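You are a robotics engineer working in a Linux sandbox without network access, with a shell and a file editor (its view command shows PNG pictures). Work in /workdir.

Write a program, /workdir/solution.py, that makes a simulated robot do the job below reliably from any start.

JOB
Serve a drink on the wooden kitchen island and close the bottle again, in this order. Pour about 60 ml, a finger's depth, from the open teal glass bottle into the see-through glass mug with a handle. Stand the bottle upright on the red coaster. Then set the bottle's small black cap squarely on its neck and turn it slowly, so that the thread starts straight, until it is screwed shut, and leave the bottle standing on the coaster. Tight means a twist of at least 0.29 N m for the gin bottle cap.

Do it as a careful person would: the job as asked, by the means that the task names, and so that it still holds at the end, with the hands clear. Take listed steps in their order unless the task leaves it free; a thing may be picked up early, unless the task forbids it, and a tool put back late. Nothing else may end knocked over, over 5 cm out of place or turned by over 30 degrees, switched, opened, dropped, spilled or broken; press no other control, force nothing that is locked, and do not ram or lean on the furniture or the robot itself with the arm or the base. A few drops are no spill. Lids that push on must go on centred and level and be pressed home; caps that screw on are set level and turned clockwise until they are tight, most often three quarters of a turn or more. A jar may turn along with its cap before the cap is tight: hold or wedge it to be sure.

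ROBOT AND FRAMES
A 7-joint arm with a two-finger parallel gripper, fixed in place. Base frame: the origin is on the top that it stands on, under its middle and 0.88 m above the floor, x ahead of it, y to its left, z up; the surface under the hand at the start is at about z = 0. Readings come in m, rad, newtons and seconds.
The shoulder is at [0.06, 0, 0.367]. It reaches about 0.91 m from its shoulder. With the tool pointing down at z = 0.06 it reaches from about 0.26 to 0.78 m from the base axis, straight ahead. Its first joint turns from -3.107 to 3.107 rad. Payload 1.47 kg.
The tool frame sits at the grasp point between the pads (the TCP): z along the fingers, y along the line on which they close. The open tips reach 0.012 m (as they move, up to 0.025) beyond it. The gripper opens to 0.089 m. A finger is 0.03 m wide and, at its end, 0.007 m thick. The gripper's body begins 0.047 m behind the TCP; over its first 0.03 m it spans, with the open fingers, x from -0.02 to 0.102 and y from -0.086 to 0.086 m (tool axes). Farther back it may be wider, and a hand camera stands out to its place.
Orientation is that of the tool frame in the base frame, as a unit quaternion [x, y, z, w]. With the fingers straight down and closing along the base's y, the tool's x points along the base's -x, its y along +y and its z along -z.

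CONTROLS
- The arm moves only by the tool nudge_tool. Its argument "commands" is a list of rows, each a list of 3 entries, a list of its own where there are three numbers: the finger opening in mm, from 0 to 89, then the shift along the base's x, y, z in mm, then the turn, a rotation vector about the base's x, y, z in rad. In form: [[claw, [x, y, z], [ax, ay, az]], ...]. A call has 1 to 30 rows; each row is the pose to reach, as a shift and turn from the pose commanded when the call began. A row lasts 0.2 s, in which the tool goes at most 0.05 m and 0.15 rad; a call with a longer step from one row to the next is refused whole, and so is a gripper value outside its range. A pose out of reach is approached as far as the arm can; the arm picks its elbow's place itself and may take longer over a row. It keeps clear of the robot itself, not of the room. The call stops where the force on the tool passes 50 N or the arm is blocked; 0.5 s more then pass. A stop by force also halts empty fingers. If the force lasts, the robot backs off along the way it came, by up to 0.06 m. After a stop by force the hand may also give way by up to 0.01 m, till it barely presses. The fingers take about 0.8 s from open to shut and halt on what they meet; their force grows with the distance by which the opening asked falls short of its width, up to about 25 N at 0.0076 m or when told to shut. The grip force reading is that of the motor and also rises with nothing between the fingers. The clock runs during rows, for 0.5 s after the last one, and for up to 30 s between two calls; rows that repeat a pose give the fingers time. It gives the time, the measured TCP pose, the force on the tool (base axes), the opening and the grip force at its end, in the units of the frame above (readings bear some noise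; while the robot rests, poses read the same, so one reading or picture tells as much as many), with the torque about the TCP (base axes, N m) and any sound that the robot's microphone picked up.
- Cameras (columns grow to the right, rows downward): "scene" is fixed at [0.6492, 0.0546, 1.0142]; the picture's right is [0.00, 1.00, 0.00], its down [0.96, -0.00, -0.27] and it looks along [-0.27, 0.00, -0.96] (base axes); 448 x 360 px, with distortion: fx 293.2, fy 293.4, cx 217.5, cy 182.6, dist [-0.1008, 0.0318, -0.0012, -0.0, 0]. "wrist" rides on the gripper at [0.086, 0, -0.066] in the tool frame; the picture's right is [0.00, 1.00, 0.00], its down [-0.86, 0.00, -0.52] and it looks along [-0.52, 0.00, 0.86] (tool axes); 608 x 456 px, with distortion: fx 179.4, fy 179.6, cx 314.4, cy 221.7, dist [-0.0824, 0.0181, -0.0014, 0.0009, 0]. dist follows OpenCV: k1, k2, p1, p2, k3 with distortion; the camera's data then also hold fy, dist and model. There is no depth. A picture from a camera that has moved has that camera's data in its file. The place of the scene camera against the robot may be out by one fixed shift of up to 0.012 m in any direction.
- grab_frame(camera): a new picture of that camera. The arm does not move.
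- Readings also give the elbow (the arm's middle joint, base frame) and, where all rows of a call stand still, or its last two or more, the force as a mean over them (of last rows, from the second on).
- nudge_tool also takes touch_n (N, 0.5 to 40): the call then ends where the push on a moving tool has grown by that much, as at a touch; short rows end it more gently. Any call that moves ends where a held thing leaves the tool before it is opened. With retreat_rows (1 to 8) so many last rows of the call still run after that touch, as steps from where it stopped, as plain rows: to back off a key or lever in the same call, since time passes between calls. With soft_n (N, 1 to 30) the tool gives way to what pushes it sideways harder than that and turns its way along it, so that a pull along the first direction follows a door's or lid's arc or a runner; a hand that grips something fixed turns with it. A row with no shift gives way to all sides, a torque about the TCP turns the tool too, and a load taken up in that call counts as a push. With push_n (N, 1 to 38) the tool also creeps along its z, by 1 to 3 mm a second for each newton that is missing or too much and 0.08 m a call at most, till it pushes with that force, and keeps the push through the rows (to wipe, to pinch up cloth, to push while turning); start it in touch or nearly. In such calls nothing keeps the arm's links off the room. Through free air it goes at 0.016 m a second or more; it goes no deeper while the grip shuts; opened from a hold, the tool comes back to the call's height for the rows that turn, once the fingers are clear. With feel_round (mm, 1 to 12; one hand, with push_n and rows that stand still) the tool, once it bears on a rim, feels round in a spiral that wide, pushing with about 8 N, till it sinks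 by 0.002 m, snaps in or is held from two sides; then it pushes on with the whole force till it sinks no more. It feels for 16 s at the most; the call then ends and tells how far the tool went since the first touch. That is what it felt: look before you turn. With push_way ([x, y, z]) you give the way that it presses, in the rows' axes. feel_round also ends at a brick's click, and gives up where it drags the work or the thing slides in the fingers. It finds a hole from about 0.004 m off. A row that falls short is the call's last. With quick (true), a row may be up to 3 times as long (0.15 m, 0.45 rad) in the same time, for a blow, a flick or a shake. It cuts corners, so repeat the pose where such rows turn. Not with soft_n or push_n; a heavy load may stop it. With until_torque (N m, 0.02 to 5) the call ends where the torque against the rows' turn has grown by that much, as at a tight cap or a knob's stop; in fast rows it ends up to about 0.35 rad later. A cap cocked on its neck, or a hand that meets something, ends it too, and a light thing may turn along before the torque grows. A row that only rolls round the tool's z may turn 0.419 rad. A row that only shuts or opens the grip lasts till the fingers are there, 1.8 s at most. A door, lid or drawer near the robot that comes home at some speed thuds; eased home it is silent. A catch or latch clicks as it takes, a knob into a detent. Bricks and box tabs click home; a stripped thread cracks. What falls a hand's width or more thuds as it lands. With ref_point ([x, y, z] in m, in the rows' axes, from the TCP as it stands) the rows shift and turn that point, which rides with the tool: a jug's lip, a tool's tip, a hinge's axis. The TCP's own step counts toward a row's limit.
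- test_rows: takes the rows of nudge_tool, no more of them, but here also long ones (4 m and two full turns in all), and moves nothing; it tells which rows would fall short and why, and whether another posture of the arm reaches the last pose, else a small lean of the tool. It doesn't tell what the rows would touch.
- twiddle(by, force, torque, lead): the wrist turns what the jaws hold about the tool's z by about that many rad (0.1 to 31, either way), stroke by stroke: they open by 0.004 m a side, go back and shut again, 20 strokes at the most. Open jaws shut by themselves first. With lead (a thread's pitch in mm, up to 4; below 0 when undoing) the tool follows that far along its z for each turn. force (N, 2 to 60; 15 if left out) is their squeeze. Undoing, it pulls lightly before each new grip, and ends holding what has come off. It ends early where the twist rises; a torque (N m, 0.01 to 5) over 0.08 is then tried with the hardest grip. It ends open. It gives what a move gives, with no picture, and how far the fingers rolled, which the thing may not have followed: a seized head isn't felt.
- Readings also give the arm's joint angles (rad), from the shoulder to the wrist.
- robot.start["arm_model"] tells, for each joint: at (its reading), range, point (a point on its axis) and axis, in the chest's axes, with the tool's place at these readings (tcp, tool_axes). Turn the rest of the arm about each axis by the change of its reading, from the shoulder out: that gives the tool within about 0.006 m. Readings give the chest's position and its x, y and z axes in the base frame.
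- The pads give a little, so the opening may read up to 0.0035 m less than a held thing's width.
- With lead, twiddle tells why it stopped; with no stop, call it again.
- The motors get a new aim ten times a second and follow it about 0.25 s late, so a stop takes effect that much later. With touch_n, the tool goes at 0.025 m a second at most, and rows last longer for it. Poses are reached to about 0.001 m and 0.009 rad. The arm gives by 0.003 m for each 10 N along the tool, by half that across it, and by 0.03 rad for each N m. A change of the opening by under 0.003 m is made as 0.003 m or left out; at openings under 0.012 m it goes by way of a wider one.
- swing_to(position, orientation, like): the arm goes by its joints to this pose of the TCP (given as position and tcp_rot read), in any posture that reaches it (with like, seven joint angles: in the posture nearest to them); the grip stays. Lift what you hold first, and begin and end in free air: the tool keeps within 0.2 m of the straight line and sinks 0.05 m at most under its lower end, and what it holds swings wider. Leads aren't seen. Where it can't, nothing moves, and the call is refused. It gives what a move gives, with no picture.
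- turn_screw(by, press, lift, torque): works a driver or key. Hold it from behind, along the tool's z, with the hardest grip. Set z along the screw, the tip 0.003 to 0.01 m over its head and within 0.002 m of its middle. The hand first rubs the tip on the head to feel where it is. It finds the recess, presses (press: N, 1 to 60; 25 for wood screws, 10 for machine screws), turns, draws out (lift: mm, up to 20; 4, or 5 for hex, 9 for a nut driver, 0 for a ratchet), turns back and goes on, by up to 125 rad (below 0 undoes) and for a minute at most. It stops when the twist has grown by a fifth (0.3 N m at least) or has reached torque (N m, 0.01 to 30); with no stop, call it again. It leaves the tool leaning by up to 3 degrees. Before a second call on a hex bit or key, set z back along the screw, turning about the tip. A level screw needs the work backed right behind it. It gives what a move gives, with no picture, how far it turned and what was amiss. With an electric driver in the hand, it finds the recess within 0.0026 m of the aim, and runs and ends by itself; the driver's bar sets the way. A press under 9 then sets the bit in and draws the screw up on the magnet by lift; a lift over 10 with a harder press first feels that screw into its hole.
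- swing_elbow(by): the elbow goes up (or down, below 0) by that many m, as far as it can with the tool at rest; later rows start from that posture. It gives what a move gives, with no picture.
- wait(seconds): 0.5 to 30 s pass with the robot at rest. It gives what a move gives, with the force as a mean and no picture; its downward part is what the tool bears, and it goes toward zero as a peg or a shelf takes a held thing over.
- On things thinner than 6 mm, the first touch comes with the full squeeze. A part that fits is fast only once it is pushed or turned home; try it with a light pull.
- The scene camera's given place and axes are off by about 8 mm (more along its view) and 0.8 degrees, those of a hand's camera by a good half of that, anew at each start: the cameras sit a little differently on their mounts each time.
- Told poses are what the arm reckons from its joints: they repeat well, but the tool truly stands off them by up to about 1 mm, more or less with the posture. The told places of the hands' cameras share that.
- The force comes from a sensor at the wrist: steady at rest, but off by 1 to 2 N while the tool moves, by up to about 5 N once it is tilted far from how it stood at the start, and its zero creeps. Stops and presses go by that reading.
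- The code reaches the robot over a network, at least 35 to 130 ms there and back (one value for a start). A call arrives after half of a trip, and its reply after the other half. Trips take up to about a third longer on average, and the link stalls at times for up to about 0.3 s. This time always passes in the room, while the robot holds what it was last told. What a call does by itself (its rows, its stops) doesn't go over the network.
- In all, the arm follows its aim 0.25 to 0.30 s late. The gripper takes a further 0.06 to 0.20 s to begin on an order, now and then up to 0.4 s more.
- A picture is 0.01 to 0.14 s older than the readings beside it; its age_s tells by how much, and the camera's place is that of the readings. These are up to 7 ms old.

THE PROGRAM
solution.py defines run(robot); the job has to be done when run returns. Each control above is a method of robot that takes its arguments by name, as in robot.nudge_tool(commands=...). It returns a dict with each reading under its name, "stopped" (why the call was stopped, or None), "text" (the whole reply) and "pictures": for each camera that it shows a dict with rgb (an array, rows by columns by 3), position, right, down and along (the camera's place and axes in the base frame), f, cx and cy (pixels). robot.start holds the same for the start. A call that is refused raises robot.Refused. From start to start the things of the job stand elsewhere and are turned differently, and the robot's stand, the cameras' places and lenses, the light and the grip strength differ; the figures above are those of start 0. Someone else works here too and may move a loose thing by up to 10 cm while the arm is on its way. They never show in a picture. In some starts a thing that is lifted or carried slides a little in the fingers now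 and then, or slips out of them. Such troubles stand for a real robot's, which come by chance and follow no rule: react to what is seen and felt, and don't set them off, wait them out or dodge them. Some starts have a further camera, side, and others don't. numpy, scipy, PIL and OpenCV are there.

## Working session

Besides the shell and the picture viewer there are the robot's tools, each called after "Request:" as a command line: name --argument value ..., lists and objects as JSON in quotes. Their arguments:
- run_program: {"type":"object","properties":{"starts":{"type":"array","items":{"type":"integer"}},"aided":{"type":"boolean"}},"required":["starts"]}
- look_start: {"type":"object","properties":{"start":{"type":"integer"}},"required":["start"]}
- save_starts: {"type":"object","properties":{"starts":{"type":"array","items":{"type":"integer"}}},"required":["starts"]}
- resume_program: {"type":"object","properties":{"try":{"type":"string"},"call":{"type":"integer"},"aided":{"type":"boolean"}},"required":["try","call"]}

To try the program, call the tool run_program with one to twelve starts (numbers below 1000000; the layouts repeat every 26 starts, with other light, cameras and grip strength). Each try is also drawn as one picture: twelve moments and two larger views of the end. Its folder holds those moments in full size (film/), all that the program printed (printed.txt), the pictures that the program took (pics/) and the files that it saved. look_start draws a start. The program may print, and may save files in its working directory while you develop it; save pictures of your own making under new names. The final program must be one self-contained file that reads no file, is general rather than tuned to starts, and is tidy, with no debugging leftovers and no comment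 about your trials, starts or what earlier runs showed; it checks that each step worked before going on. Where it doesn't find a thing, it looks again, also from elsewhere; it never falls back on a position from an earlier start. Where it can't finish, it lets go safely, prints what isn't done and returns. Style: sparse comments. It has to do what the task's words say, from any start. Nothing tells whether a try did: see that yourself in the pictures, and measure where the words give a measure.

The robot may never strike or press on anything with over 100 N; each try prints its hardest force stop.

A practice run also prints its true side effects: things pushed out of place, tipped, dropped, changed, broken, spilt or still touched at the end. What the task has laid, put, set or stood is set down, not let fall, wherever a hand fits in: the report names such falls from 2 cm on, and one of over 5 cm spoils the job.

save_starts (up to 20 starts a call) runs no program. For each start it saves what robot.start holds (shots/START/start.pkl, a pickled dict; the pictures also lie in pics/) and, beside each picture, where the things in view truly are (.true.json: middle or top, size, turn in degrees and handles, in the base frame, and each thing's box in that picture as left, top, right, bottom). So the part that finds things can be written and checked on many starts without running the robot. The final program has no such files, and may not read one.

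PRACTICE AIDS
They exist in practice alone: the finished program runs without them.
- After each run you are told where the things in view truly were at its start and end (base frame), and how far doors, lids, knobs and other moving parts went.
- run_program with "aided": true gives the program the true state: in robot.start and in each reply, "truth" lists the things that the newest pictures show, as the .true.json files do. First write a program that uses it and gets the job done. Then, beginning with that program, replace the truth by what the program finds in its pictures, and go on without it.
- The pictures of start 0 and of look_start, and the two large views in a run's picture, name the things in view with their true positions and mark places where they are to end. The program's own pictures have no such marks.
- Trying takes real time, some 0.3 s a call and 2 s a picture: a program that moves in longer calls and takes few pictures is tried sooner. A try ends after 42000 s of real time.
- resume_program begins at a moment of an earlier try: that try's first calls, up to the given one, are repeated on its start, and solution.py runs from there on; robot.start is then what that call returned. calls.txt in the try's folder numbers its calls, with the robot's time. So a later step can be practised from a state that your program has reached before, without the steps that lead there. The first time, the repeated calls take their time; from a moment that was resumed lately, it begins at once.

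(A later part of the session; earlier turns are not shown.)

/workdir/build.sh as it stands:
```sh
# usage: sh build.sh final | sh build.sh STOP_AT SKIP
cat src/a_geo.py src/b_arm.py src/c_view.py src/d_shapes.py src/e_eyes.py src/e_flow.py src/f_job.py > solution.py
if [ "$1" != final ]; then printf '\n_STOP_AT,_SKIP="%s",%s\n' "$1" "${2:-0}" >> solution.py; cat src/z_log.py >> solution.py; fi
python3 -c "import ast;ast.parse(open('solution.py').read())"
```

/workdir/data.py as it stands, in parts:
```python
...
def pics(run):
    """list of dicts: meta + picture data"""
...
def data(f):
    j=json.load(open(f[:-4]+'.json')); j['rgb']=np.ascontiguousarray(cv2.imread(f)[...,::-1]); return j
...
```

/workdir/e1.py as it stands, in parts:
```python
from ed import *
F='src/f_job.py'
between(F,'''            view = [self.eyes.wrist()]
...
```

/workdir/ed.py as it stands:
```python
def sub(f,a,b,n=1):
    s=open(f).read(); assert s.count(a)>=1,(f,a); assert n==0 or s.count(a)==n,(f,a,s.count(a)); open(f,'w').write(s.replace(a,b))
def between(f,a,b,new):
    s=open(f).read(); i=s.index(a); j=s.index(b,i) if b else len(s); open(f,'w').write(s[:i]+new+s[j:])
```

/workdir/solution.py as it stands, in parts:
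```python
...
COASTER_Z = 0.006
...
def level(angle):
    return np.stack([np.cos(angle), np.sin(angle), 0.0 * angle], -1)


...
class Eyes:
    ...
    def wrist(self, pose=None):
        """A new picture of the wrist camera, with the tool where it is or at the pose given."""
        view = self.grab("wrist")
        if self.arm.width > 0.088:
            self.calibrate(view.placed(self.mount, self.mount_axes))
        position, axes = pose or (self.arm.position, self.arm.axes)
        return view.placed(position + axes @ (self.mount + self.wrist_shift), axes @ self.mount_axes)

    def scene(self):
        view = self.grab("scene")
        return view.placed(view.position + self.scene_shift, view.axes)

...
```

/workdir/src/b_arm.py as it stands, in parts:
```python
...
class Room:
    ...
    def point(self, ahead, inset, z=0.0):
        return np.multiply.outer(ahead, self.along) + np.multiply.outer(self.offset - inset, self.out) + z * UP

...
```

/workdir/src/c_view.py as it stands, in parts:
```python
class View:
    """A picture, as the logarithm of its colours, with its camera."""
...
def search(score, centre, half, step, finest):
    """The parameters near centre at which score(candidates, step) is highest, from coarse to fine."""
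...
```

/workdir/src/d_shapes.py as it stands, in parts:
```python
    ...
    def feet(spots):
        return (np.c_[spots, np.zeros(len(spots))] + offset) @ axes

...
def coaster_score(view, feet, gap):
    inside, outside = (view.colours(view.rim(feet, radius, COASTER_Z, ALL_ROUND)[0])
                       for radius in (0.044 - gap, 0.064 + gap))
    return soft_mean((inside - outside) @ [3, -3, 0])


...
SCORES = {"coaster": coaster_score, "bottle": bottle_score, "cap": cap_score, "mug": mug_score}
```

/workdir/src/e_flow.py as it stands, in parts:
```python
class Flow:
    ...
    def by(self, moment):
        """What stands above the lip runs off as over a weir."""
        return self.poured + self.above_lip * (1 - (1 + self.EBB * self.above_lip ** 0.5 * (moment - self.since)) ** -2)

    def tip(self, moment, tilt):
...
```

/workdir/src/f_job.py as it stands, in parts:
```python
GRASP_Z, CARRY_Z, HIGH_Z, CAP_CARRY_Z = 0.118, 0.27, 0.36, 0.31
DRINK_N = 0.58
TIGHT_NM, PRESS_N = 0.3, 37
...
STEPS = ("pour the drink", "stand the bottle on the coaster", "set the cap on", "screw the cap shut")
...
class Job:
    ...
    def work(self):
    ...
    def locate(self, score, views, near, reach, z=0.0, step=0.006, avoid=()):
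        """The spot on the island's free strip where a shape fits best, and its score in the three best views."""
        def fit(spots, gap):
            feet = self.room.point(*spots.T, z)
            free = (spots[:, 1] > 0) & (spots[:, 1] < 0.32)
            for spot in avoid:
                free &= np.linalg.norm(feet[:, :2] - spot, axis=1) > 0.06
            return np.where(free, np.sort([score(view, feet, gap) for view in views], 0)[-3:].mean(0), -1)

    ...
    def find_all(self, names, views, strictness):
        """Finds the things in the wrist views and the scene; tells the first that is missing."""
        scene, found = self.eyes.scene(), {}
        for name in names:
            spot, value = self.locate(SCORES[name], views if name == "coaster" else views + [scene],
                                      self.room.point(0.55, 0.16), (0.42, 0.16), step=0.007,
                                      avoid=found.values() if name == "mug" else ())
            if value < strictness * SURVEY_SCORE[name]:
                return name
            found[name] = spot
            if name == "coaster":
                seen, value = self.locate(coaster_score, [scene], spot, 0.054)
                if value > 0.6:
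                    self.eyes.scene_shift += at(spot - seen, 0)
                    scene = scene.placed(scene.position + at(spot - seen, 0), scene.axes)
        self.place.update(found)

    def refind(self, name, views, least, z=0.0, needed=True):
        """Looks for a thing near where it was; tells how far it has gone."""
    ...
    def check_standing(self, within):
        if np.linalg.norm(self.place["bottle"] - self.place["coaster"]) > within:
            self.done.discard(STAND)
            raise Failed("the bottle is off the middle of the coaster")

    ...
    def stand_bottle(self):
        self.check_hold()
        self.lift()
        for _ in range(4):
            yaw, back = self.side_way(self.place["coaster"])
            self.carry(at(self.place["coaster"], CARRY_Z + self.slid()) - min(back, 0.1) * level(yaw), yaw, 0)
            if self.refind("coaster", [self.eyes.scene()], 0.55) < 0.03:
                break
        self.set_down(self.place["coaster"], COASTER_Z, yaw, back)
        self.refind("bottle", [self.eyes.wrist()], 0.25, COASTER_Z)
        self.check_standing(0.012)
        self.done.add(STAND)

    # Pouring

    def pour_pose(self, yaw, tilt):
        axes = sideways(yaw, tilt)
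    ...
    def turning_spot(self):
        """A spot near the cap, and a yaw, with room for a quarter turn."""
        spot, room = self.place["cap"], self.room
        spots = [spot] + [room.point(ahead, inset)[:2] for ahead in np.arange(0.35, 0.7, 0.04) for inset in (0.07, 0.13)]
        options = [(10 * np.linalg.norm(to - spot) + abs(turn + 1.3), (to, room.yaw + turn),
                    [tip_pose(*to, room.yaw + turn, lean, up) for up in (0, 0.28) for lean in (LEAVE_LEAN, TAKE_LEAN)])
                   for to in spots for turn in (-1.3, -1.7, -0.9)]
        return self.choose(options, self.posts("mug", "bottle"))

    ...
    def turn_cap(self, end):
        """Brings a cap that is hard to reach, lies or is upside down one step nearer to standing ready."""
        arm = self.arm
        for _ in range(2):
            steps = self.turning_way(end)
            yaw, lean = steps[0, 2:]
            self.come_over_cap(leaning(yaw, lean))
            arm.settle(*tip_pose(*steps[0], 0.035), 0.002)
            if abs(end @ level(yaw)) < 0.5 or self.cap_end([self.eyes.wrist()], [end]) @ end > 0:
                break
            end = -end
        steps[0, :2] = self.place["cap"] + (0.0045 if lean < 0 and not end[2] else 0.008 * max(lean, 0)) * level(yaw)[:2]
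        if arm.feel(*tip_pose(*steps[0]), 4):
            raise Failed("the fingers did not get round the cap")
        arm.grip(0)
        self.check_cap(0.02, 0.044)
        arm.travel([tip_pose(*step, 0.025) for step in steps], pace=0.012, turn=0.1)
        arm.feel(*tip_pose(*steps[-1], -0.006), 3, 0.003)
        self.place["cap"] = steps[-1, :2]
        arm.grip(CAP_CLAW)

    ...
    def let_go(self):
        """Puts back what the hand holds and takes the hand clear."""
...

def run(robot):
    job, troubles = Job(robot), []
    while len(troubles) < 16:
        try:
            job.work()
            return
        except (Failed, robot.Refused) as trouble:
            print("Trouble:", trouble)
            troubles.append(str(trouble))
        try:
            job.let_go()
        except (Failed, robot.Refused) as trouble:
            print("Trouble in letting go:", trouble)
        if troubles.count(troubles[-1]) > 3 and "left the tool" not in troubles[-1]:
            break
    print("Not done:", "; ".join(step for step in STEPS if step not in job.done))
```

```bash
cd /workdir && cp -r src old/src5 && python3 - <<'E'
from ed import *
f='src/f_job.py'
sub(f,'DRINK_N = 0.58','DRINK_N = 0.55')
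sub(f,'''            for spot in avoid:
                free &= np.linalg.norm(feet[:, :2] - spot, axis=1) > 0.06
''','''            for spot, radius in avoid:
                free &= np.linalg.norm(feet[:, :2] - spot, axis=1) > radius
''')
sub(f,'''        for name in names:
            spot, value = self.locate(SCORES[name], views if name == "coaster" else views + [scene],
                                      self.room.point(0.55, 0.16), (0.42, 0.16), step=0.007,
                                      avoid=found.values() if name == "mug" else ())
''','''        for name in names:
            avoid = [(spot, 0.06) for spot in found.values()] if name == "mug" else [((0, 0), 0.27)]
            spot, value = self.locate(SCORES[name], views if name == "coaster" else views + [scene],
                                      self.room.point(0.55, 0.16), (0.42, 0.16), step=0.007, avoid=avoid)
''')
E
sed -n 1,200p t_turn.py
```

```text
for f in 'a_geo b_arm c_view d_shapes e_eyes f_job'.split(): exec(open('src/%s.py'%f).read())
from load import load
import time
np.set_printoptions(precision=2,suppress=True,linewidth=200)
class Rb: pass
d,T=load(0); r=Rb(); r.start=d; job=Job(r); job.room=Room(0.0,0.15)
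print(d['arm_model']['range'],max(np.linalg.norm(np.subtract(*job.arm.chain(np.array([0,0,0,q,0,0,0]))[2][[4,1]])) for q in np.linspace(-1,3,200)))
job.place=dict(bottle=np.array([0.51,0.0]),mug=np.array([0.3,0.08]))
for spot in ([0.7,0.03],[0.8,0.03],[0.83,0],[0.85,0.0],[0.87,0.0],[0.885,0.02],[0.9,0.0],[0.91,0],[0.58,0],[0.6,0],[0.62,0],[0.51,0.07],[0.51,0.1],[0.51,-0.07],[0.44,0],[0.41,0],[0.56,0.05],[0.56,-0.05],[0.46,0.05],[0.46,-0.05]):
    job.place['cap']=np.array(spot); out=''; t=time.time()
    try: out+='way %s'%np.array(job.cap_way(spot))
    except Failed: out+='noway'
    for end in [UP,-UP,*level(np.arange(4)*np.pi/4)]:
        try:
            s=job.turning_way(end); out+=' | %s %.1f %d %.1f'%('Q' if s[0,3]<0 else 'm%.1f'%s[0,3],s[0,2],100*np.linalg.norm(s[-1,:2]-spot),s[-1,2])
        except Failed: out+=' | none'
    print(spot,out,'%.1fs'%(time.time()-t))
```

```bash
cd /workdir && python3 - <<'E'
from ed import *
f='src/f_job.py'
sub(f,'''            avoid = [(spot, 0.06) for spot in found.values()] if name == "mug" else [((0, 0), 0.27)]
''','''            avoid = {"mug": [(spot, 0.06) for spot in found.values()], "cap": [((0, 0), 0.27)]}.get(name, ())
''')
between(f,'def run(robot):',None,'''def run(robot):
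    job, troubles = Job(robot), []
    while len(troubles) < 24:
        try:
            job.work()
            return
        except (Failed, robot.Refused) as trouble:
            print("Trouble:", trouble)
            troubles.append(str(trouble))
        try:
            job.let_go()
        except (Failed, robot.Refused) as trouble:
            print("Trouble in letting go:", trouble)
        slip = any(words in troubles[-1] for words in ("slid", "slipped", "left the tool"))
        if troubles.count(troubles[-1]) > 3 and not slip:
            break
    print("Not done:", "; ".join(step for step in STEPS if step not in job.done))
''')
E
python3 t_turn.py
```

```text
[[-3.05433, 3.05433], [-2.02458, 2.05949], [-3.05433, 3.05433], [-0.05236, 3.15905], [-3.05433, 3.05433], [-1.65806, 3.10669], [-3.05433, 3.05433]] 0.6488892838091064
[0.7, 0.03] way [0.05 0.  ] | m0.0 -1.3 5 -1.3 | Q -1.3 5 -1.3 | m0.0 1.6 5 0.3 | m0.0 2.4 5 0.3 | m0.0 1.6 5 -1.3 | m0.0 -2.4 5 0.3 1.0s
[0.8, 0.03] way [0.04 0.2 ] | m0.4 -0.9 13 -1.3 | Q -2.5 13 -1.3 | m0.4 -0.0 13 -1.3 | m0.4 -0.8 13 -0.8 | m0.4 -0.0 13 -1.3 | m0.4 -0.8 13 -0.8 2.4s
[0.83, 0] way [0.   0.35] | m0.4 -0.5 17 -1.3 | m0.4 -0.5 17 -1.3 | m0.4 0.0 17 -1.3 | m0.8 -0.8 17 -0.8 | m0.4 0.0 17 -1.3 | m0.8 -0.8 17 -0.8 2.9s
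[0.85, 0.0] way [0.   0.65] | m0.4 -0.1 19 -1.3 | m0.4 -0.1 19 -1.3 | m0.4 0.0 19 -1.3 | m0.8 -0.8 19 -0.8 | m0.4 0.0 19 -1.3 | m0.8 -0.8 19 -0.8 3.1s
[0.87, 0.0] way [0.   0.65] | m0.8 -0.5 21 -1.3 | m0.8 -0.5 21 -1.3 | m1.1 -0.8 21 -0.8 | m1.1 -0.8 21 -0.8 | m1.1 -0.8 21 -0.8 | m1.1 -0.8 21 -0.8 6.3s
[0.885, 0.02] way [0.02 0.65] | m0.8 -0.5 22 -1.3 | m0.8 -0.5 22 -1.3 | m0.8 -0.4 22 -1.7 | m0.8 -0.4 22 -1.3 | m0.8 -0.4 22 -1.3 | m0.8 -0.4 22 -1.3 7.2s
[0.9, 0.0] way [0.   0.65] | m1.1 -0.5 24 -1.3 | m1.1 -0.5 24 -1.3 | none | none | none | none 8.6s
[0.91, 0] way [0.  0.8] | none | none | none | none | none | none 8.7s
[0.58, 0] noway | none | none | m0.8 -2.4 12 -1.3 | m0.8 -2.4 12 -1.3 | m0.8 -2.4 12 -1.3 | m0.8 -2.4 12 -1.3 3.1s
[0.6, 0] noway | m0.4 -2.1 10 -1.3 | m0.4 -2.1 10 -1.3 | m0.8 -2.0 10 -1.3 | m0.8 -2.0 10 -1.3 | m0.8 -2.0 10 -1.3 | m0.8 -2.0 10 -1.3 2.7s
[0.62, 0] way [-1.75  0.65] | m0.4 -2.1 9 -1.3 | m0.4 -2.1 9 -1.3 | m0.8 -1.6 9 -1.6 | m0.4 2.4 9 2.4 | m0.8 -1.6 9 -1.6 | m0.4 2.4 9 2.4 1.7s
[0.51, 0.07] way [-1.6   1.12] | m1.1 -1.7 16 -1.3 | m1.1 -1.7 16 -1.3 | m0.8 -1.6 16 -1.6 | m0.8 -2.4 16 -1.3 | m0.8 -1.6 16 -1.6 | m0.8 -2.4 16 -1.3 2.3s
[0.51, 0.1] way [1.22 0.  ] | m0.0 1.4 16 -1.3 | m0.0 1.4 16 -1.3 | m0.0 1.6 16 0.3 | m0.0 1.2 16 -0.9 | m0.0 1.6 16 -1.3 | m0.4 -0.8 16 -0.8 1.9s
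[0.51, -0.07] noway | none | none | none | none | none | none 3.3s
[0.44, 0] way [-0.5   1.12] | none | none | none | none | none | none 3.2s
[0.41, 0] way [-0.75  0.5 ] | none | none | none | none | none | none 3.5s
[0.56, 0.05] way [-1.65  1.12] | m0.8 -2.1 11 -1.3 | m0.8 -2.1 11 -1.3 | m0.8 -1.6 11 -1.6 | m0.8 -2.4 11 -1.3 | m0.8 -1.6 11 -1.6 | m0.8 -2.4 11 -1.3 2.2s
[0.56, -0.05] noway | none | none | none | none | none | none 3.5s
[0.46, 0.05] way [-1.13  1.12] | m1.1 -1.7 21 -1.3 | m1.1 -1.7 21 -1.3 | m1.1 -1.6 21 -1.3 | m1.1 -1.2 21 -1.2 | m1.1 -1.6 21 -1.3 | m1.1 -1.2 21 -1.2 2.7s
[0.46, -0.05] noway | none | none | none | none | none | none 3.1s
```

```bash
cd /workdir && cat data.py load.py | head -60; ls runs/026_start54 runs/026_start54/film; cat runs/026_start54/pics/109_scene.json
```

```text
import pickle,glob,json,cv2,numpy as np,os
def pics(run):
    """list of dicts: meta + picture data"""
    meta=pickle.load(open(run+'/meta.pkl','rb'))
    fs=sorted(f for f in glob.glob(run+'/pics/*.png') if not os.path.basename(f).startswith('000_'))
    assert len(fs)==len(meta),(run,len(fs),len(meta))
    for m,f in zip(meta,fs):
        assert f.endswith(m['cam']+'.png'),f
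        m['file']=f
    return meta
def data(f):
    j=json.load(open(f[:-4]+'.json')); j['rgb']=np.ascontiguousarray(cv2.imread(f)[...,::-1]); return j
def sheet(ims,cols,out='view/m.png',labels=None):
    h=max(i.shape[0] for i in ims); w=max(i.shape[1] for i in ims)
    S=np.zeros((h*((len(ims)+cols-1)//cols),w*cols,3),np.uint8)
    for k,i in enumerate(ims):
        i=i.copy()
        if labels: cv2.putText(i,str(labels[k]),(3,13),0,0.45,(255,255,0),1)
        S[k//cols*h:k//cols*h+i.shape[0],k%cols*w:k%cols*w+i.shape[1]]=i
    cv2.imwrite(out,S[...,::-1])
import re
def shift_of(run):
    l=[l for l in open(run+'/printed.txt') if ' fit ' in l][-1]
    return np.array(re.search(r'fit \S+ \[([^]]*)\]',l).group(1).split(),float)/1000
def true_view(View,m,run):
    from scipy.spatial.transform import Rotation
    v=View(data(m['file']))
    if m['cam']=='wrist':
        v.position=v.position+Rotation.from_quat(m['reading']['tcp_rot']).as_matrix()@shift_of(run)
    return v
import pickle, json, glob, numpy as np
def load(s):
    d=pickle.load(open(f'/workdir/shots/{s}/start.pkl','rb'))
    T={}
    for f in glob.glob(f'/workdir/shots/{s}/pics/*.true.json'):
        for t in json.load(open(f))['things']:
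            T.setdefault(t['name'],t)
    return d,T
runs/026_start54:
calls.pkl
calls.txt
film
film.png
meta.pkl
pics
printed.txt
solution.py

runs/026_start54/film:
00_0s.png
01_9s.png
02_23s.png
03_36s.png
04_51s.png
05_65s.png
06_79s.png
07_99s.png
08_113s.png
09_125s.png
10_136s.png
11_149s.png
{"position": [0.7279, -0.0146, 0.9952], "right": [0.2915, 0.9566, 0.0], "down": [0.884, -0.2694, -0.3822], "along": [-0.3656, 0.1114, -0.9241], "f": 299.6, "cx": 217.5, "cy": 182.6, "fy": 299.9, "dist": [-0.1008, 0.0318, -0.0012, -0.0, 0], "model": "radial", "age_s": 0.125}
```

```bash
cd /workdir && cat > t_bare.py <<'E'
for f in 'a_geo b_arm c_view d_shapes e_eyes e_flow f_job'.split(): exec(open('src/%s.py'%f).read())
import data as D, glob, os
np.set_printoptions(precision=3,suppress=True)
res=[]
for run in sorted(glob.glob('runs/02[0-8]*')):
    if not os.path.exists(run+'/meta.pkl'): continue
    try: M=D.pics(run)
    except AssertionError: continue
    for m in M:
        T=m['truth']
        if m['cam']!='scene' or 'coaster' not in T or 'gin bottle' not in T: continue
        c=np.array(T['coaster']['centre'][:2]); b=np.array(T['gin bottle']['centre'])
        on=np.linalg.norm(b[:2]-c)<0.02 and b[2]<0.135
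        if not on and 'stand_bottle' not in m['stack']: continue
        v=View(D.data(m['file']))
        def fit(s,gap):
            return np.where(np.linalg.norm(s-b[:2],axis=1)>(0.035 if on else -1),coaster_score(v,np.c_[s,0*s[:,0]],gap),-1)
        s,val=search(fit,c,0.13,0.006,0.001)
        res.append((on,val)); 
        if on: print(run,m['n'],'%.2f'%val,s-c)
r=np.array(res); print('bare',np.sort(r[r[:,0]==0,1]))
E
python3 t_bare.py
```

```text
runs/021_start0 99 0.29 [-0.119 -0.06 ]
runs/021_start0 107 0.29 [-0.119 -0.06 ]
runs/021_start0 115 0.29 [-0.119 -0.06 ]
runs/021_start0 123 0.30 [-0.119 -0.06 ]
runs/021_start15 48 0.37 [-0.127 -0.14 ]
runs/021_start15 51 0.37 [-0.127 -0.14 ]
runs/021_start15 54 0.37 [-0.127 -0.14 ]
runs/021_start15 56 0.37 [-0.127 -0.13 ]
runs/021_start15 91 0.38 [-0.127 -0.131]
runs/021_start15 94 0.37 [-0.127 -0.131]
runs/021_start15 97 0.38 [-0.128 -0.13 ]
runs/021_start15 99 0.37 [-0.127 -0.131]
runs/021_start15 134 0.38 [-0.127 -0.13 ]
runs/021_start15 137 0.37 [-0.127 -0.131]
runs/021_start15 140 0.37 [-0.127 -0.131]
runs/021_start15 142 0.38 [-0.127 -0.131]
runs/021_start23 105 0.22 [0.007 0.104]
runs/021_start23 113 0.21 [0.006 0.104]
runs/021_start23 121 0.21 [0.008 0.104]
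runs/021_start23 129 0.23 [0.02  0.103]
runs/023_start24 176 0.29 [ 0.053 -0.014]
runs/023_start24 277 0.28 [ 0.052 -0.012]
runs/023_start24 378 0.27 [ 0.03  -0.011]
runs/025_start17 64 0.54 [-0.023 -0.13 ]
runs/025_start17 105 0.54 [-0.024 -0.13 ]
runs/025_start17 140 0.54 [-0.023 -0.13 ]
runs/025_start22 64 0.19 [0.069 0.005]
runs/025_start22 105 0.18 [0.068 0.007]
runs/025_start22 141 0.20 [-0.09  -0.116]
runs/025_start24 67 0.28 [0.01 0.05]
runs/025_start24 108 0.27 [0.012 0.051]
runs/025_start24 144 0.26 [0.011 0.054]
runs/026_start54 87 0.27 [ 0.028 -0.049]
runs/026_start54 90 0.21 [0.047 0.062]
runs/026_start54 93 0.28 [ 0.026 -0.045]
runs/026_start54 101 0.27 [ 0.028 -0.049]
runs/026_start54 109 0.27 [ 0.028 -0.048]
runs/026_start54 117 0.27 [ 0.028 -0.049]
runs/026_start60 141 0.21 [0.006 0.089]
runs/026_start60 162 0.21 [0.007 0.089]
bare [0.759 0.785 0.787 0.804 0.804 0.811 0.813 0.813 0.82  0.82  0.823 0.825
 0.828 0.828 0.829 0.843 0.844 0.846 0.846 0.848 0.848 0.85  0.85  0.85
 0.852 0.854 0.854 0.858 0.867 0.868 0.869 0.869 0.873 0.874 0.875 0.878
 0.882 0.885]
```

```bash
cd /workdir && python3 - <<'E'
from ed import *
f='src/f_job.py'
sub(f,'''        self.refind("bottle", [self.eyes.wrist()], 0.25, COASTER_Z)
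        self.check_standing(0.012)
''','''        self.refind("bottle", [self.eyes.wrist()], 0.25, COASTER_Z)
        bare, value = self.locate(coaster_score, [self.eyes.scene()], self.place["coaster"], 0.13,
                                  avoid=[(self.place["bottle"], 0.035)])
        if value > 0.68:
            self.place["coaster"] = bare
        self.check_standing(0.012)
''')
sub(f,'''        spots = [spot] + [room.point(ahead, inset)[:2] for ahead in np.arange(0.35, 0.7, 0.04) for inset in (0.07, 0.13)]
''','''        spots = [spot] + [room.point(ahead, inset)[:2]
                          for ahead in np.arange(0.35, 0.7, 0.04) for inset in (0.07, 0.13)]
''')
sub(f,'''        steps[0, :2] = self.place["cap"] + (0.0045 if lean < 0 and not end[2] else 0.008 * max(lean, 0)) * level(yaw)[:2]
''','''        beyond = 0.0045 if lean < 0 and not end[2] else 0.008 * max(lean, 0)
        steps[0, :2] = self.place["cap"] + beyond * level(yaw)[:2]
''')
sub('src/e_flow.py','''        return self.poured + self.above_lip * (1 - (1 + self.EBB * self.above_lip ** 0.5 * (moment - self.since)) ** -2)
''','''        left = (1 + self.EBB * self.above_lip ** 0.5 * (moment - self.since)) ** -2
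        return self.poured + self.above_lip * (1 - left)
''')
E
sh build.sh final; awk 'length>120{print FILENAME": "FNR": "length}' solution.py; python3 - <<'E'
import ast,re,collections
s=open('/workdir/solution.py').read(); t=ast.parse(s)
names=[n.name for n in ast.walk(t) if isinstance(n,(ast.FunctionDef,ast.ClassDef))]+[n.id for n in ast.walk(t) if isinstance(n,ast.Name) and isinstance(n.ctx,ast.Store)]+[n.attr for n in ast.walk(t) if isinstance(n,ast.Attribute) and isinstance(n.ctx,ast.Store)]
print([n for n in set(names) if len(re.findall(r'\b%s\b'%re.escape(n),s))<2])
print(len(s.splitlines()), [i for i,m in enumerate(re.finditer(r'\n{4,}',s))])
for m in re.finditer(r'\n{4,}',s): print(s[:m.start()].count('\n'))
E
grep -n "^# \|  # " solution.py; grep -n -B3 "^# Balls" solution.py
```

```text
[]
1093 [0]
241
12:# Shapes, as (radius, height) from the foot upwards.
74:# Balls (x, y, z, radius) that cover the hand and a held bottle, in the tool frame.
538:    # Planning
578:    # Finding things
645:    # The bottle
750:    # Pouring
815:    # The cap
71-    span = np.arange(-half, half + step / 2, step)
72-    return np.stack(np.meshgrid(span, span), -1).reshape(-1, 2) + np.asarray(centre)[:2]
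73-
74:# Balls (x, y, z, radius) that cover the hand and a held bottle, in the tool frame.
```

```bash
cd /workdir && python3 - <<'E'
s=open('src/b_arm.py').read().strip('\n'); open('src/b_arm.py','w').write('\n\n'+s+'\n')
s=open('src/c_view.py').read().strip('\n'); open('src/c_view.py','w').write('\n\n'+s+'\n')
E
sh build.sh final; python3 -c "
import re;s=open('solution.py').read();print(re.findall(r'\n{4,}',s),len(s.splitlines()))
import solution"; cp solution.py old/final_a.py
```

```text
[] 1093
```

Request:
run_program --starts '[200,201,202,203,204,205,206,207,208,209,210,211]'

```text
start 200: the program ran to its end; ended at 134 s after 112 calls; force stops 0; side effects: none; picture: runs/029_start200/film.png
truly, at the start (base frame, m): gin bottle middle [0.681, -0.041, 0.122], turned 63.0 degrees; glass mug middle [0.236, 0.116, 0.05], turned -172.0 degrees; coaster middle [0.523, -0.024, 0.003], turned 10.0 degrees
truly, at the end (base frame, m): gin bottle middle [0.526, -0.018, 0.128], turned 49.0 degrees; glass mug middle [0.236, 0.116, 0.05], turned -172.0 degrees; coaster middle [0.523, -0.024, 0.003], turned 10.0 degrees
truly, parts that move: mixer whisk turns from 0 (shut) to 360 (open) degrees: -0 at the start, -0 to -0 on the way, -0 at the end; mixer head turns from 0 (shut) to 52 (open) degrees: -0 at the start, -0 to -0 on the way, -0 at the end
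Trouble: stopped in row 10: the held thing left the tool; the commanded pose is now the measured one
Trouble: there is no free way for the arm
Trouble: there is no free way for the arm
Trouble: there is no free way for the arm
Trouble: there is no free way for the arm
Not done: set the cap on; screw the cap shut

start 201: the program ran to its end; ended at 179 s after 127 calls; force stops 0; side effects: none; picture: runs/029_start201/film.png
truly, at the start (base frame, m): gin bottle middle [0.637, 0.037, 0.122], turned -63.0 degrees; glass mug middle [0.305, 0.102, 0.05], turned -27.0 degrees; coaster middle [0.369, -0.049, 0.003], turned 97.0 degrees
truly, at the end (base frame, m): gin bottle middle [0.375, -0.051, 0.127], turned 172.0 degrees; glass mug middle [0.305, 0.102, 0.05], turned -27.0 degrees; coaster middle [0.369, -0.049, 0.003], turned 94.0 degrees; gin bottle cap middle [0.375, -0.051, 0.24], turned 6.0 degrees; milk jug middle [0.26, -0.162, 0.065], turned 90.0 degrees; strawberry middle [0.373, -0.139, 0.015], turned -3.0 degrees; strawberry middle [0.425, -0.161, 0.016], turned 22.0 degrees; strawberry middle [0.378, -0.189, 0.017], turned 1.0 degrees; strawberry middle [0.452, -0.141, 0.015], turned -105.0 degrees; punnet middle [0.42, -0.17, 0.015], turned 0.0 degrees; strawberry middle [0.417, -0.195, 0.017], turned -13.0 degrees; strawberry middle [0.461, -0.194, 0.016], turned -20.0 degrees; coffee pad middle [0.107, -0.174, 0.009], turned -1.0 degrees; cream jug middle [0.59, -0.173, 0.045], turned 90.0 degrees; blender lid middle [0.35, -0.45, 0.3], turned 180.0 degrees; pad tray middle [0.09, -0.17, 0.009], turned 0.0 degrees
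truly, parts that move: mixer whisk turns from 0 (shut) to 360 (open) degrees: -0 at the start, -0 to -0 on the way, -0 at the end; blender speed dial turns from 0 (shut) to 120 (open) degrees: 0 at the start, 0 to 0 on the way, 0 at the end

start 202: the program ran to its end; ended at 176 s after 123 calls; force stops 0; side effects: none; picture: runs/029_start202/film.png
truly, at the start (base frame, m): gin bottle middle [0.584, -0.629, 0.122], turned 135.0 degrees; glass mug middle [0.157, -0.181, 0.05], turned 13.0 degrees; coaster middle [0.371, -0.264, 0.003], turned 77.0 degrees; blender lid middle [-0.07, -0.566, 0.3], turned 135.0 degrees; mixer head middle [0.177, -0.799, 0.247], turned to -0.0 degrees (shut 0.0, open 52.0); blender jug middle [-0.088, -0.548, 0.203], turned 135.0 degrees; cream jug middle [0.295, -0.539, 0.045], turned 45.0 degrees; strawberry middle [0.189, -0.463, 0.016], turned -65.0 degrees; strawberry middle [0.157, -0.433, 0.017], turned -58.0 degrees; strawberry middle [0.22, -0.419, 0.015], turned -150.0 degrees; strawberry middle [0.187, -0.414, 0.016], turned -23.0 degrees; blender rotor middle [-0.07, -0.566, 0.127], turned to -0.0 degrees (shut 0.0, open 360.0); strawberry middle [0.134, -0.401, 0.017], turned -44.0 degrees; punnet middle [0.177, -0.417, 0.015], turned -45.0 degrees; strawberry middle [0.165, -0.362, 0.015], turned -48.0 degrees; milk jug middle [0.069, -0.299, 0.065], turned 45.0 degrees
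truly, at the end (base frame, m): gin bottle middle [0.37, -0.265, 0.127], turned 26.0 degrees; glass mug middle [0.157, -0.181, 0.05], turned 13.0 degrees; coaster middle [0.372, -0.264, 0.003], turned 75.0 degrees; gin bottle cap middle [0.37, -0.265, 0.24], turned -15.0 degrees; strawberry middle [0.165, -0.362, 0.015], turned -48.0 degrees; strawberry middle [0.22, -0.419, 0.015], turned -150.0 degrees; milk jug middle [0.069, -0.299, 0.065], turned 45.0 degrees; strawberry middle [0.187, -0.414, 0.016], turned -23.0 degrees; punnet middle [0.177, -0.417, 0.015], turned -45.0 degrees; strawberry middle [0.134, -0.401, 0.017], turned -44.0 degrees; strawberry middle [0.157, -0.433, 0.017], turned -58.0 degrees; strawberry middle [0.189, -0.463, 0.016], turned -65.0 degrees; cream jug middle [0.295, -0.539, 0.045], turned 45.0 degrees
truly, parts that move: mixer head turns from 0 (shut) to 52 (open) degrees: -0 at the start, -0 to -0 on the way, -0 at the end; blender rotor turns from 0 (shut) to 360 (open) degrees: -0 at the start, -0 to -0 on the way, -0 at the end; mixer whisk turns from 0 (shut) to 360 (open) degrees: -0 at the start, -0 to -0 on the way, -0 at the end; waffle iron switch turns from -7 (shut) to 7 (open) degrees: -7 at the start, -7 to -7 on the way, -7 at the end; waffle iron lid turns from 0 (shut) to 95 (open) degrees: -0 at the start, -0 to -0 on the way, -0 at the end

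start 203: the program ran to its end; ended at 233 s after 173 calls; force stops 0; side effects: none; picture: runs/029_start203/film.png
truly, at the start (base frame, m): gin bottle middle [0.765, 0.114, 0.122], turned 91.0 degrees; glass mug middle [0.236, -0.018, 0.05], turned -110.0 degrees; coaster middle [0.54, -0.038, 0.003], turned -68.0 degrees; blender lid middle [0.35, -0.45, 0.3], turned 180.0 degrees; milk jug middle [0.26, -0.162, 0.065], turned 90.0 degrees; strawberry middle [0.373, -0.139, 0.015], turned -3.0 degrees; strawberry middle [0.452, -0.141, 0.015], turned -105.0 degrees; strawberry middle [0.425, -0.161, 0.016], turned 22.0 degrees; strawberry middle [0.417, -0.195, 0.017], turned -13.0 degrees; strawberry middle [0.378, -0.189, 0.017], turned 1.0 degrees; punnet middle [0.42, -0.17, 0.015], turned 0.0 degrees; strawberry middle [0.461, -0.194, 0.016], turned -20.0 degrees; cream jug middle [0.59, -0.173, 0.045], turned 90.0 degrees
truly, at the end (base frame, m): gin bottle middle [0.535, -0.027, 0.127], turned -118.0 degrees; glass mug middle [0.236, -0.018, 0.05], turned -110.0 degrees; coaster middle [0.54, -0.037, 0.003], turned -72.0 degrees; gin bottle cap middle [0.535, -0.027, 0.24], turned -65.0 degrees; strawberry middle [0.452, -0.141, 0.015], turned -105.0 degrees; cream jug middle [0.59, -0.173, 0.045], turned 90.0 degrees; strawberry middle [0.425, -0.161, 0.016], turned 22.0 degrees; strawberry middle [0.373, -0.139, 0.015], turned -3.0 degrees; strawberry middle [0.461, -0.194, 0.016], turned -20.0 degrees; punnet middle [0.42, -0.17, 0.015], turned 0.0 degrees; strawberry middle [0.417, -0.195, 0.017], turned -13.0 degrees; strawberry middle [0.378, -0.189, 0.017], turned 1.0 degrees; milk jug middle [0.26, -0.162,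 0.065], turned 90.0 degrees; teaspoon middle [0.69, -0.18, 0.004], turned 85.0 degrees; fork middle [0.745, -0.2, 0.002], turned 92.0 degrees; blender lid middle [0.35, -0.45, 0.3], turned 180.0 degrees
truly, parts that move: mixer whisk turns from 0 (shut) to 360 (open) degrees: -0 at the start, -0 to -0 on the way, -0 at the end; mixer head turns from 0 (shut) to 52 (open) degrees: -0 at the start, -0 to -0 on the way, -0 at the end; blender speed dial turns from 0 (shut) to 120 (open) degrees: 0 at the start, 0 to 0 on the way, 0 at the end
Trouble: the bottle is off the middle of the coaster

start 204: the program ran to its end; ended at 176 s after 115 calls; force stops 0; side effects: none; picture: runs/029_start204/film.png
truly, at the start (base frame, m): gin bottle middle [0.657, -0.036, 0.122], turned 24.0 degrees; glass mug middle [0.303, -0.019, 0.05], turned 103.0 degrees; coaster middle [0.489, 0.067, 0.003], turned -168.0 degrees
truly, at the end (base frame, m): gin bottle middle [0.489, 0.066, 0.127], turned -40.0 degrees; glass mug middle [0.303, -0.019, 0.05], turned 103.0 degrees; coaster middle [0.49, 0.067, 0.003], turned -170.0 degrees; gin bottle cap middle [0.489, 0.066, 0.24], turned 32.0 degrees; strawberry middle [0.452, -0.141, 0.015], turned -105.0 degrees; strawberry middle [0.373, -0.139, 0.015], turned -3.0 degrees; strawberry middle [0.425, -0.161, 0.016], turned 22.0 degrees; punnet middle [0.42, -0.17, 0.015], turned 0.0 degrees; milk jug middle [0.26, -0.162, 0.065], turned 90.0 degrees; strawberry middle [0.417, -0.195, 0.017], turned -13.0 degrees; cream jug middle [0.59, -0.173, 0.045], turned 90.0 degrees; strawberry middle [0.461, -0.194, 0.016], turned -20.0 degrees; strawberry middle [0.378, -0.189, 0.017], turned 1.0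 degrees
truly, parts that move: mixer whisk turns from 0 (shut) to 360 (open) degrees: -0 at the start, -0 to -0 on the way, -0 at the end; mixer head turns from 0 (shut) to 52 (open) degrees: -0 at the start, -0 to -0 on the way, -0 at the end

start 205: the program ran to its end; ended at 264 s after 168 calls; force stops 0; side effects: none; picture: runs/029_start205/film.png
truly, at the start (base frame, m): gin bottle middle [0.487, 0.417, 0.122], turned 128.0 degrees; glass mug middle [0.22, 0.189, 0.05], turned -124.0 degrees; coaster middle [0.27, 0.356, 0.003], turned -140.0 degrees
truly, at the end (base frame, m): gin bottle middle [0.269, 0.359, 0.127], turned 58.0 degrees; glass mug middle [0.22, 0.189, 0.05], turned -124.0 degrees; coaster middle [0.27, 0.357, 0.003], turned -142.0 degrees; gin bottle cap middle [0.269, 0.359, 0.24], turned -180.0 degrees; strawberry middle [0.384, 0.184, 0.015], turned -60.0 degrees; strawberry middle [0.327, 0.13, 0.015], turned 42.0 degrees; strawberry middle [0.379, 0.152, 0.016], turned 67.0 degrees; punnet middle [0.382, 0.141, 0.015], turned 45.0 degrees; milk jug middle [0.263, 0.034, 0.065], turned 135.0 degrees; cream jug middle [0.504, 0.26, 0.045], turned 135.0 degrees; strawberry middle [0.428, 0.153, 0.016], turned 25.0 degrees; strawberry middle [0.398, 0.122, 0.017], turned 32.0 degrees; strawberry middle [0.366, 0.098, 0.017], turned 46.0 degrees
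truly, parts that move: mixer whisk turns from 0 (shut) to 360 (open) degrees: -0 at the start, -0 to -0 on the way, -0 at the end; mixer head turns from 0 (shut) to 52 (open) degrees: -0 at the start, -0 to -0 on the way, -0 at the end
Trouble: stopped in row 4: the held thing left the tool; the commanded pose is now the measured one

start 206: the program ran to its end; ended at 170 s after 119 calls; force stops 0; side effects: none; picture: runs/029_start206/film.png
truly, at the start (base frame, m): gin bottle middle [0.66, 0.094, 0.122], turned -39.0 degrees; glass mug middle [0.366, 0.013, 0.05], turned 106.0 degrees; coaster middle [0.492, 0.02, 0.003], turned 84.0 degrees
truly, at the end (base frame, m): gin bottle middle [0.494, 0.017, 0.127], turned -146.0 degrees; glass mug middle [0.366, 0.013, 0.05], turned 106.0 degrees; coaster middle [0.493, 0.02, 0.003], turned 82.0 degrees; gin bottle cap middle [0.494, 0.017, 0.24], turned 7.0 degrees; strawberry middle [0.452, -0.141, 0.015], turned -105.0 degrees; strawberry middle [0.373, -0.139, 0.015], turned -3.0 degrees; strawberry middle [0.425, -0.161, 0.016], turned 22.0 degrees; punnet middle [0.42, -0.17, 0.015], turned 0.0 degrees; milk jug middle [0.26, -0.162, 0.065], turned 90.0 degrees; strawberry middle [0.417, -0.195, 0.017], turned -13.0 degrees; strawberry middle [0.461, -0.194, 0.016], turned -20.0 degrees; cream jug middle [0.59, -0.173, 0.045], turned 90.0 degrees; strawberry middle [0.378, -0.189, 0.017], turned 1.0 degrees; teaspoon middle [0.69, -0.18, 0.004], turned 85.0 degrees
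truly, parts that move: blender speed dial turns from 0 (shut) to 120 (open) degrees: 0 at the start, 0 to 0 on the way, 0 at the end; mixer whisk turns from 0 (shut) to 360 (open) degrees: -0 at the start, -0 to -0 on the way, -0 at the end

start 207: the program ran to its end; ended at 159 s after 117 calls; force stops 0; side effects: none; picture: runs/029_start207/film.png
truly, at the start (base frame, m): gin bottle middle [0.627, 0.076, 0.122], turned 141.0 degrees; glass mug middle [0.343, 0.081, 0.05], turned -61.0 degrees; coaster middle [0.505, 0.01, 0.003], turned 0.0 degrees; blender lid middle [0.35, -0.45, 0.3], turned 180.0 degrees; blender jug middle [0.325, -0.45, 0.203], turned -180.0 degrees; milk jug middle [0.26, -0.162, 0.065], turned 90.0 degrees
truly, at the end (base frame, m): gin bottle middle [0.506, 0.026, 0.127], turned 54.0 degrees; glass mug middle [0.343, 0.081, 0.05], turned -61.0 degrees; coaster middle [0.506, 0.01, 0.003], turned -2.0 degrees; gin bottle cap middle [0.506, 0.026, 0.24], turned 35.0 degrees; strawberry middle [0.452, -0.141, 0.015], turned -105.0 degrees; strawberry middle [0.373, -0.139, 0.015], turned -3.0 degrees; strawberry middle [0.425, -0.161, 0.016], turned 22.0 degrees; cream jug middle [0.59, -0.173, 0.045], turned 90.0 degrees; punnet middle [0.42, -0.17, 0.015], turned 0.0 degrees; strawberry middle [0.461, -0.194, 0.016], turned -20.0 degrees; strawberry middle [0.417, -0.195, 0.017], turned -13.0 degrees; milk jug middle [0.26, -0.162, 0.065], turned 90.0 degrees; strawberry middle [0.378, -0.189, 0.017], turned 1.0 degrees; teaspoon middle [0.69, -0.18, 0.004], turned 85.0 degrees
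truly, parts that move: mixer whisk turns from 0 (shut) to 360 (open) degrees: -0 at the start, -0 to -0 on the way, -0 at the end

start 208: the program ran to its end; ended at 161 s after 116 calls; force stops 0; side effects: none; picture: runs/029_start208/film.png
truly, at the start (base frame, m): gin bottle middle [0.638, 0.043, 0.122], turned -86.0 degrees; glass mug middle [0.376, 0.108, 0.05], turned 84.0 degrees; coaster middle [0.507, -0.016, 0.003], turned -93.0 degrees
truly, at the end (base frame, m): gin bottle middle [0.509, -0.019, 0.127], turned -170.0 degrees; glass mug middle [0.376, 0.108, 0.05], turned 84.0 degrees; coaster middle [0.508, -0.016, 0.003], turned -95.0 degrees; gin bottle cap middle [0.509, -0.019, 0.24], turned 29.0 degrees; strawberry middle [0.452, -0.141, 0.015], turned -105.0 degrees; strawberry middle [0.425, -0.161, 0.016], turned 22.0 degrees; strawberry middle [0.373, -0.139, 0.015], turned -3.0 degrees; cream jug middle [0.59, -0.173, 0.045], turned 90.0 degrees; punnet middle [0.42, -0.17, 0.015], turned 0.0 degrees; strawberry middle [0.461, -0.194, 0.016], turned -20.0 degrees; strawberry middle [0.417, -0.195, 0.017], turned -13.0 degrees; strawberry middle [0.378, -0.189, 0.017], turned 1.0 degrees; milk jug middle [0.26, -0.162, 0.065], turned 90.0 degrees; teaspoon middle [0.69, -0.18, 0.004], turned 85.0 degrees; blender lid middle [0.35, -0.45, 0.3], turned 180.0 degrees
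truly, parts that move: mixer whisk turns from 0 (shut) to 360 (open) degrees: -0 at the start, -0 to -0 on the way, -0 at the end; blender speed dial turns from 0 (shut) to 120 (open) degrees: 0 at the start, 0 to 0 on the way, 0 at the end

start 209: the program ran to its end; ended at 159 s after 117 calls; force stops 0; side effects: none; picture: runs/029_start209/film.png
truly, at the start (base frame, m): gin bottle middle [0.646, -0.046, 0.122], turned 177.0 degrees; glass mug middle [0.314, 0.067, 0.05], turned -57.0 degrees; coaster middle [0.514, 0.102, 0.003], turned -146.0 degrees; blender lid middle [0.35, -0.45, 0.3], turned 180.0 degrees; blender jug middle [0.325, -0.45, 0.203], turned -180.0 degrees; mixer head middle [0.69, -0.441, 0.247], turned to -0.0 degrees (shut 0.0, open 52.0); blender speed dial middle [0.35, -0.362, 0.048], turned to 0.0 degrees (shut 0.0, open 120.0); jug blender middle [0.35, -0.45, 0.067], turned 180.0 degrees; milk jug middle [0.26, -0.162, 0.065], turned 90.0 degrees; strawberry middle [0.417, -0.195, 0.017], turned -13.0 degrees; strawberry middle [0.378, -0.189, 0.017], turned 1.0 degrees; island middle socket right switch middle [0.51, -0.681, 0.155], turned to 7.0 degrees (shut -7.0, open 7.0); strawberry middle [0.461, -0.194, 0.016], turned -20.0 degrees; island middle socket left switch middle [0.53, -0.681, 0.155], turned to 7.0 degrees (shut -7.0, open 7.0); jug blender plug middle [0.484, -0.674, 0.121], turned -180.0 degrees; frothing jug middle [0.086, -0.413, 0.097], turned 130.0 degrees
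truly, at the end (base frame, m): gin bottle middle [0.515, 0.103, 0.127], turned 120.0 degrees; glass mug middle [0.314, 0.067, 0.05], turned -57.0 degrees; coaster middle [0.515, 0.102, 0.003], turned -148.0 degrees; gin bottle cap middle [0.515, 0.103, 0.24], turned 37.0 degrees; strawberry middle [0.452, -0.141, 0.015], turned -105.0 degrees; strawberry middle [0.373, -0.139, 0.015], turned -3.0 degrees; strawberry middle [0.425, -0.161, 0.016], turned 22.0 degrees; cream jug middle [0.59, -0.173, 0.045], turned 90.0 degrees; punnet middle [0.42, -0.17, 0.015], turned 0.0 degrees; strawberry middle [0.461, -0.194, 0.016], turned -20.0 degrees; strawberry middle [0.417, -0.195, 0.017], turned -13.0 degrees; milk jug middle [0.26, -0.162, 0.065], turned 90.0 degrees; strawberry middle [0.378, -0.189, 0.017], turned 1.0 degrees
truly, parts that move: mixer head turns from 0 (shut) to 52 (open) degrees: -0 at the start, -0 to -0 on the way, -0 at the end; blender speed dial turns from 0 (shut) to 120 (open) degrees: 0 at the start, 0 to 0 on the way, 0 at the end; island middle socket right switch turns from -7 (shut) to 7 (open) degrees: 7 at the start, 7 to 7 on the way, 7 at the end; island middle socket left switch turns from -7 (shut) to 7 (open) degrees: 7 at the start, 7 to 7 on the way, 7 at the end; mixer whisk turns from 0 (shut) to 360 (open) degrees: -0 at the start, -0 to -0 on the way, -0 at the end

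start 210: the program ran to its end; ended at 171 s after 117 calls; force stops 0; side effects: none; picture: runs/029_start210/film.png
truly, at the start (base frame, m): gin bottle middle [0.679, -0.035, 0.122], turned 115.0 degrees; glass mug middle [0.328, 0.097, 0.05], turned -166.0 degrees; coaster middle [0.514, 0.028, 0.003], turned -148.0 degrees
truly, at the end (base frame, m): gin bottle middle [0.513, 0.037, 0.128], turned 39.0 degrees; glass mug middle [0.328, 0.097, 0.05], turned -166.0 degrees; coaster middle [0.515, 0.028, 0.003], turned -150.0 degrees; gin bottle cap middle [0.513, 0.037, 0.241], turned 27.0 degrees; strawberry middle [0.452, -0.141, 0.015], turned -105.0 degrees; strawberry middle [0.373, -0.139, 0.015], turned -3.0 degrees; strawberry middle [0.425, -0.161, 0.016], turned 22.0 degrees; cream jug middle [0.59, -0.173, 0.045], turned 90.0 degrees; punnet middle [0.42, -0.17, 0.015], turned 0.0 degrees; strawberry middle [0.461, -0.194, 0.016], turned -20.0 degrees; strawberry middle [0.417, -0.195, 0.017], turned -13.0 degrees; strawberry middle [0.378, -0.189, 0.017], turned 1.0 degrees; milk jug middle [0.26, -0.162, 0.065], turned 90.0 degrees; teaspoon middle [0.69, -0.18, 0.004], turned 85.0 degrees
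truly, parts that move: mixer whisk turns from 0 (shut) to 360 (open) degrees: -0 at the start, -0 to -0 on the way, -0 at the end; mixer head turns from 0 (shut) to 52 (open) degrees: -0 at the start, -0 to -0 on the way, -0 at the end

start 211: the program ran to its end; ended at 161 s after 114 calls; force stops 0; side effects: none; picture: runs/029_start211/film.png
truly, at the start (base frame, m): gin bottle middle [0.608, 0.024, 0.122], turned 97.0 degrees; glass mug middle [0.283, 0.109, 0.05], turned 160.0 degrees; coaster middle [0.502, 0.116, 0.003], turned -92.0 degrees
truly, at the end (base frame, m): gin bottle middle [0.506, 0.115, 0.127], turned 31.0 degrees; glass mug middle [0.283, 0.109, 0.05], turned 160.0 degrees; coaster middle [0.502, 0.116, 0.003], turned -94.0 degrees; gin bottle cap middle [0.506, 0.115, 0.24], turned 39.0 degrees; strawberry middle [0.402, -0.141, 0.015], turned -105.0 degrees; cream jug middle [0.54, -0.173, 0.045], turned 90.0 degrees; strawberry middle [0.375, -0.161, 0.016], turned 22.0 degrees; strawberry middle [0.323, -0.139, 0.015], turned -3.0 degrees; punnet middle [0.37, -0.17, 0.015], turned 0.0 degrees; strawberry middle [0.411, -0.194, 0.016], turned -20.0 degrees; strawberry middle [0.367, -0.195, 0.017], turned -13.0 degrees; strawberry middle [0.328, -0.189, 0.017], turned 1.0 degrees
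truly, parts that move: mixer whisk turns from 0 (shut) to 360 (open) degrees: -0 at the start, -0 to -0 on the way, -0 at the end
```

```bash
cd /workdir && ls runs/029_start200 runs/029_start200/film && ls runs/029_start200/pics | grep png | tr '\n' ' '
```

```text
runs/029_start200:
calls.txt
film
film.png
pics
printed.txt
solution.py

runs/029_start200/film:
00_0s.png
01_8s.png
02_16s.png
03_31s.png
04_47s.png
05_59s.png
06_75s.png
07_88s.png
08_103s.png
09_114s.png
10_122s.png
11_134s.png
000_scene.png 000_wrist.png 001_wrist.png 002_scene.png 003_wrist.png 006_wrist.png 008_wrist.png 009_scene.png 011_scene.png 013_wrist.png 015_wrist.png 020_wrist.png 023_wrist.png 025_wrist.png 028_wrist.png 029_wrist.png 030_scene.png 033_wrist.png 034_scene.png 035_wrist.png 037_wrist.png 056_wrist.png 060_scene.png 061_wrist.png 063_wrist.png 070_wrist.png 071_scene.png 076_wrist.png 078_wrist.png 082_wrist.png 090_wrist.png 093_wrist.png 095_wrist.png 096_scene.png 098_wrist.png 099_scene.png 102_wrist.png 104_wrist.png 107_wrist.png 108_scene.png 111_wrist.png 114_wrist.png 116_wrist.png 117_scene.png 120_wrist.png 122_wrist.png 125_wrist.png 126_scene.png 
```

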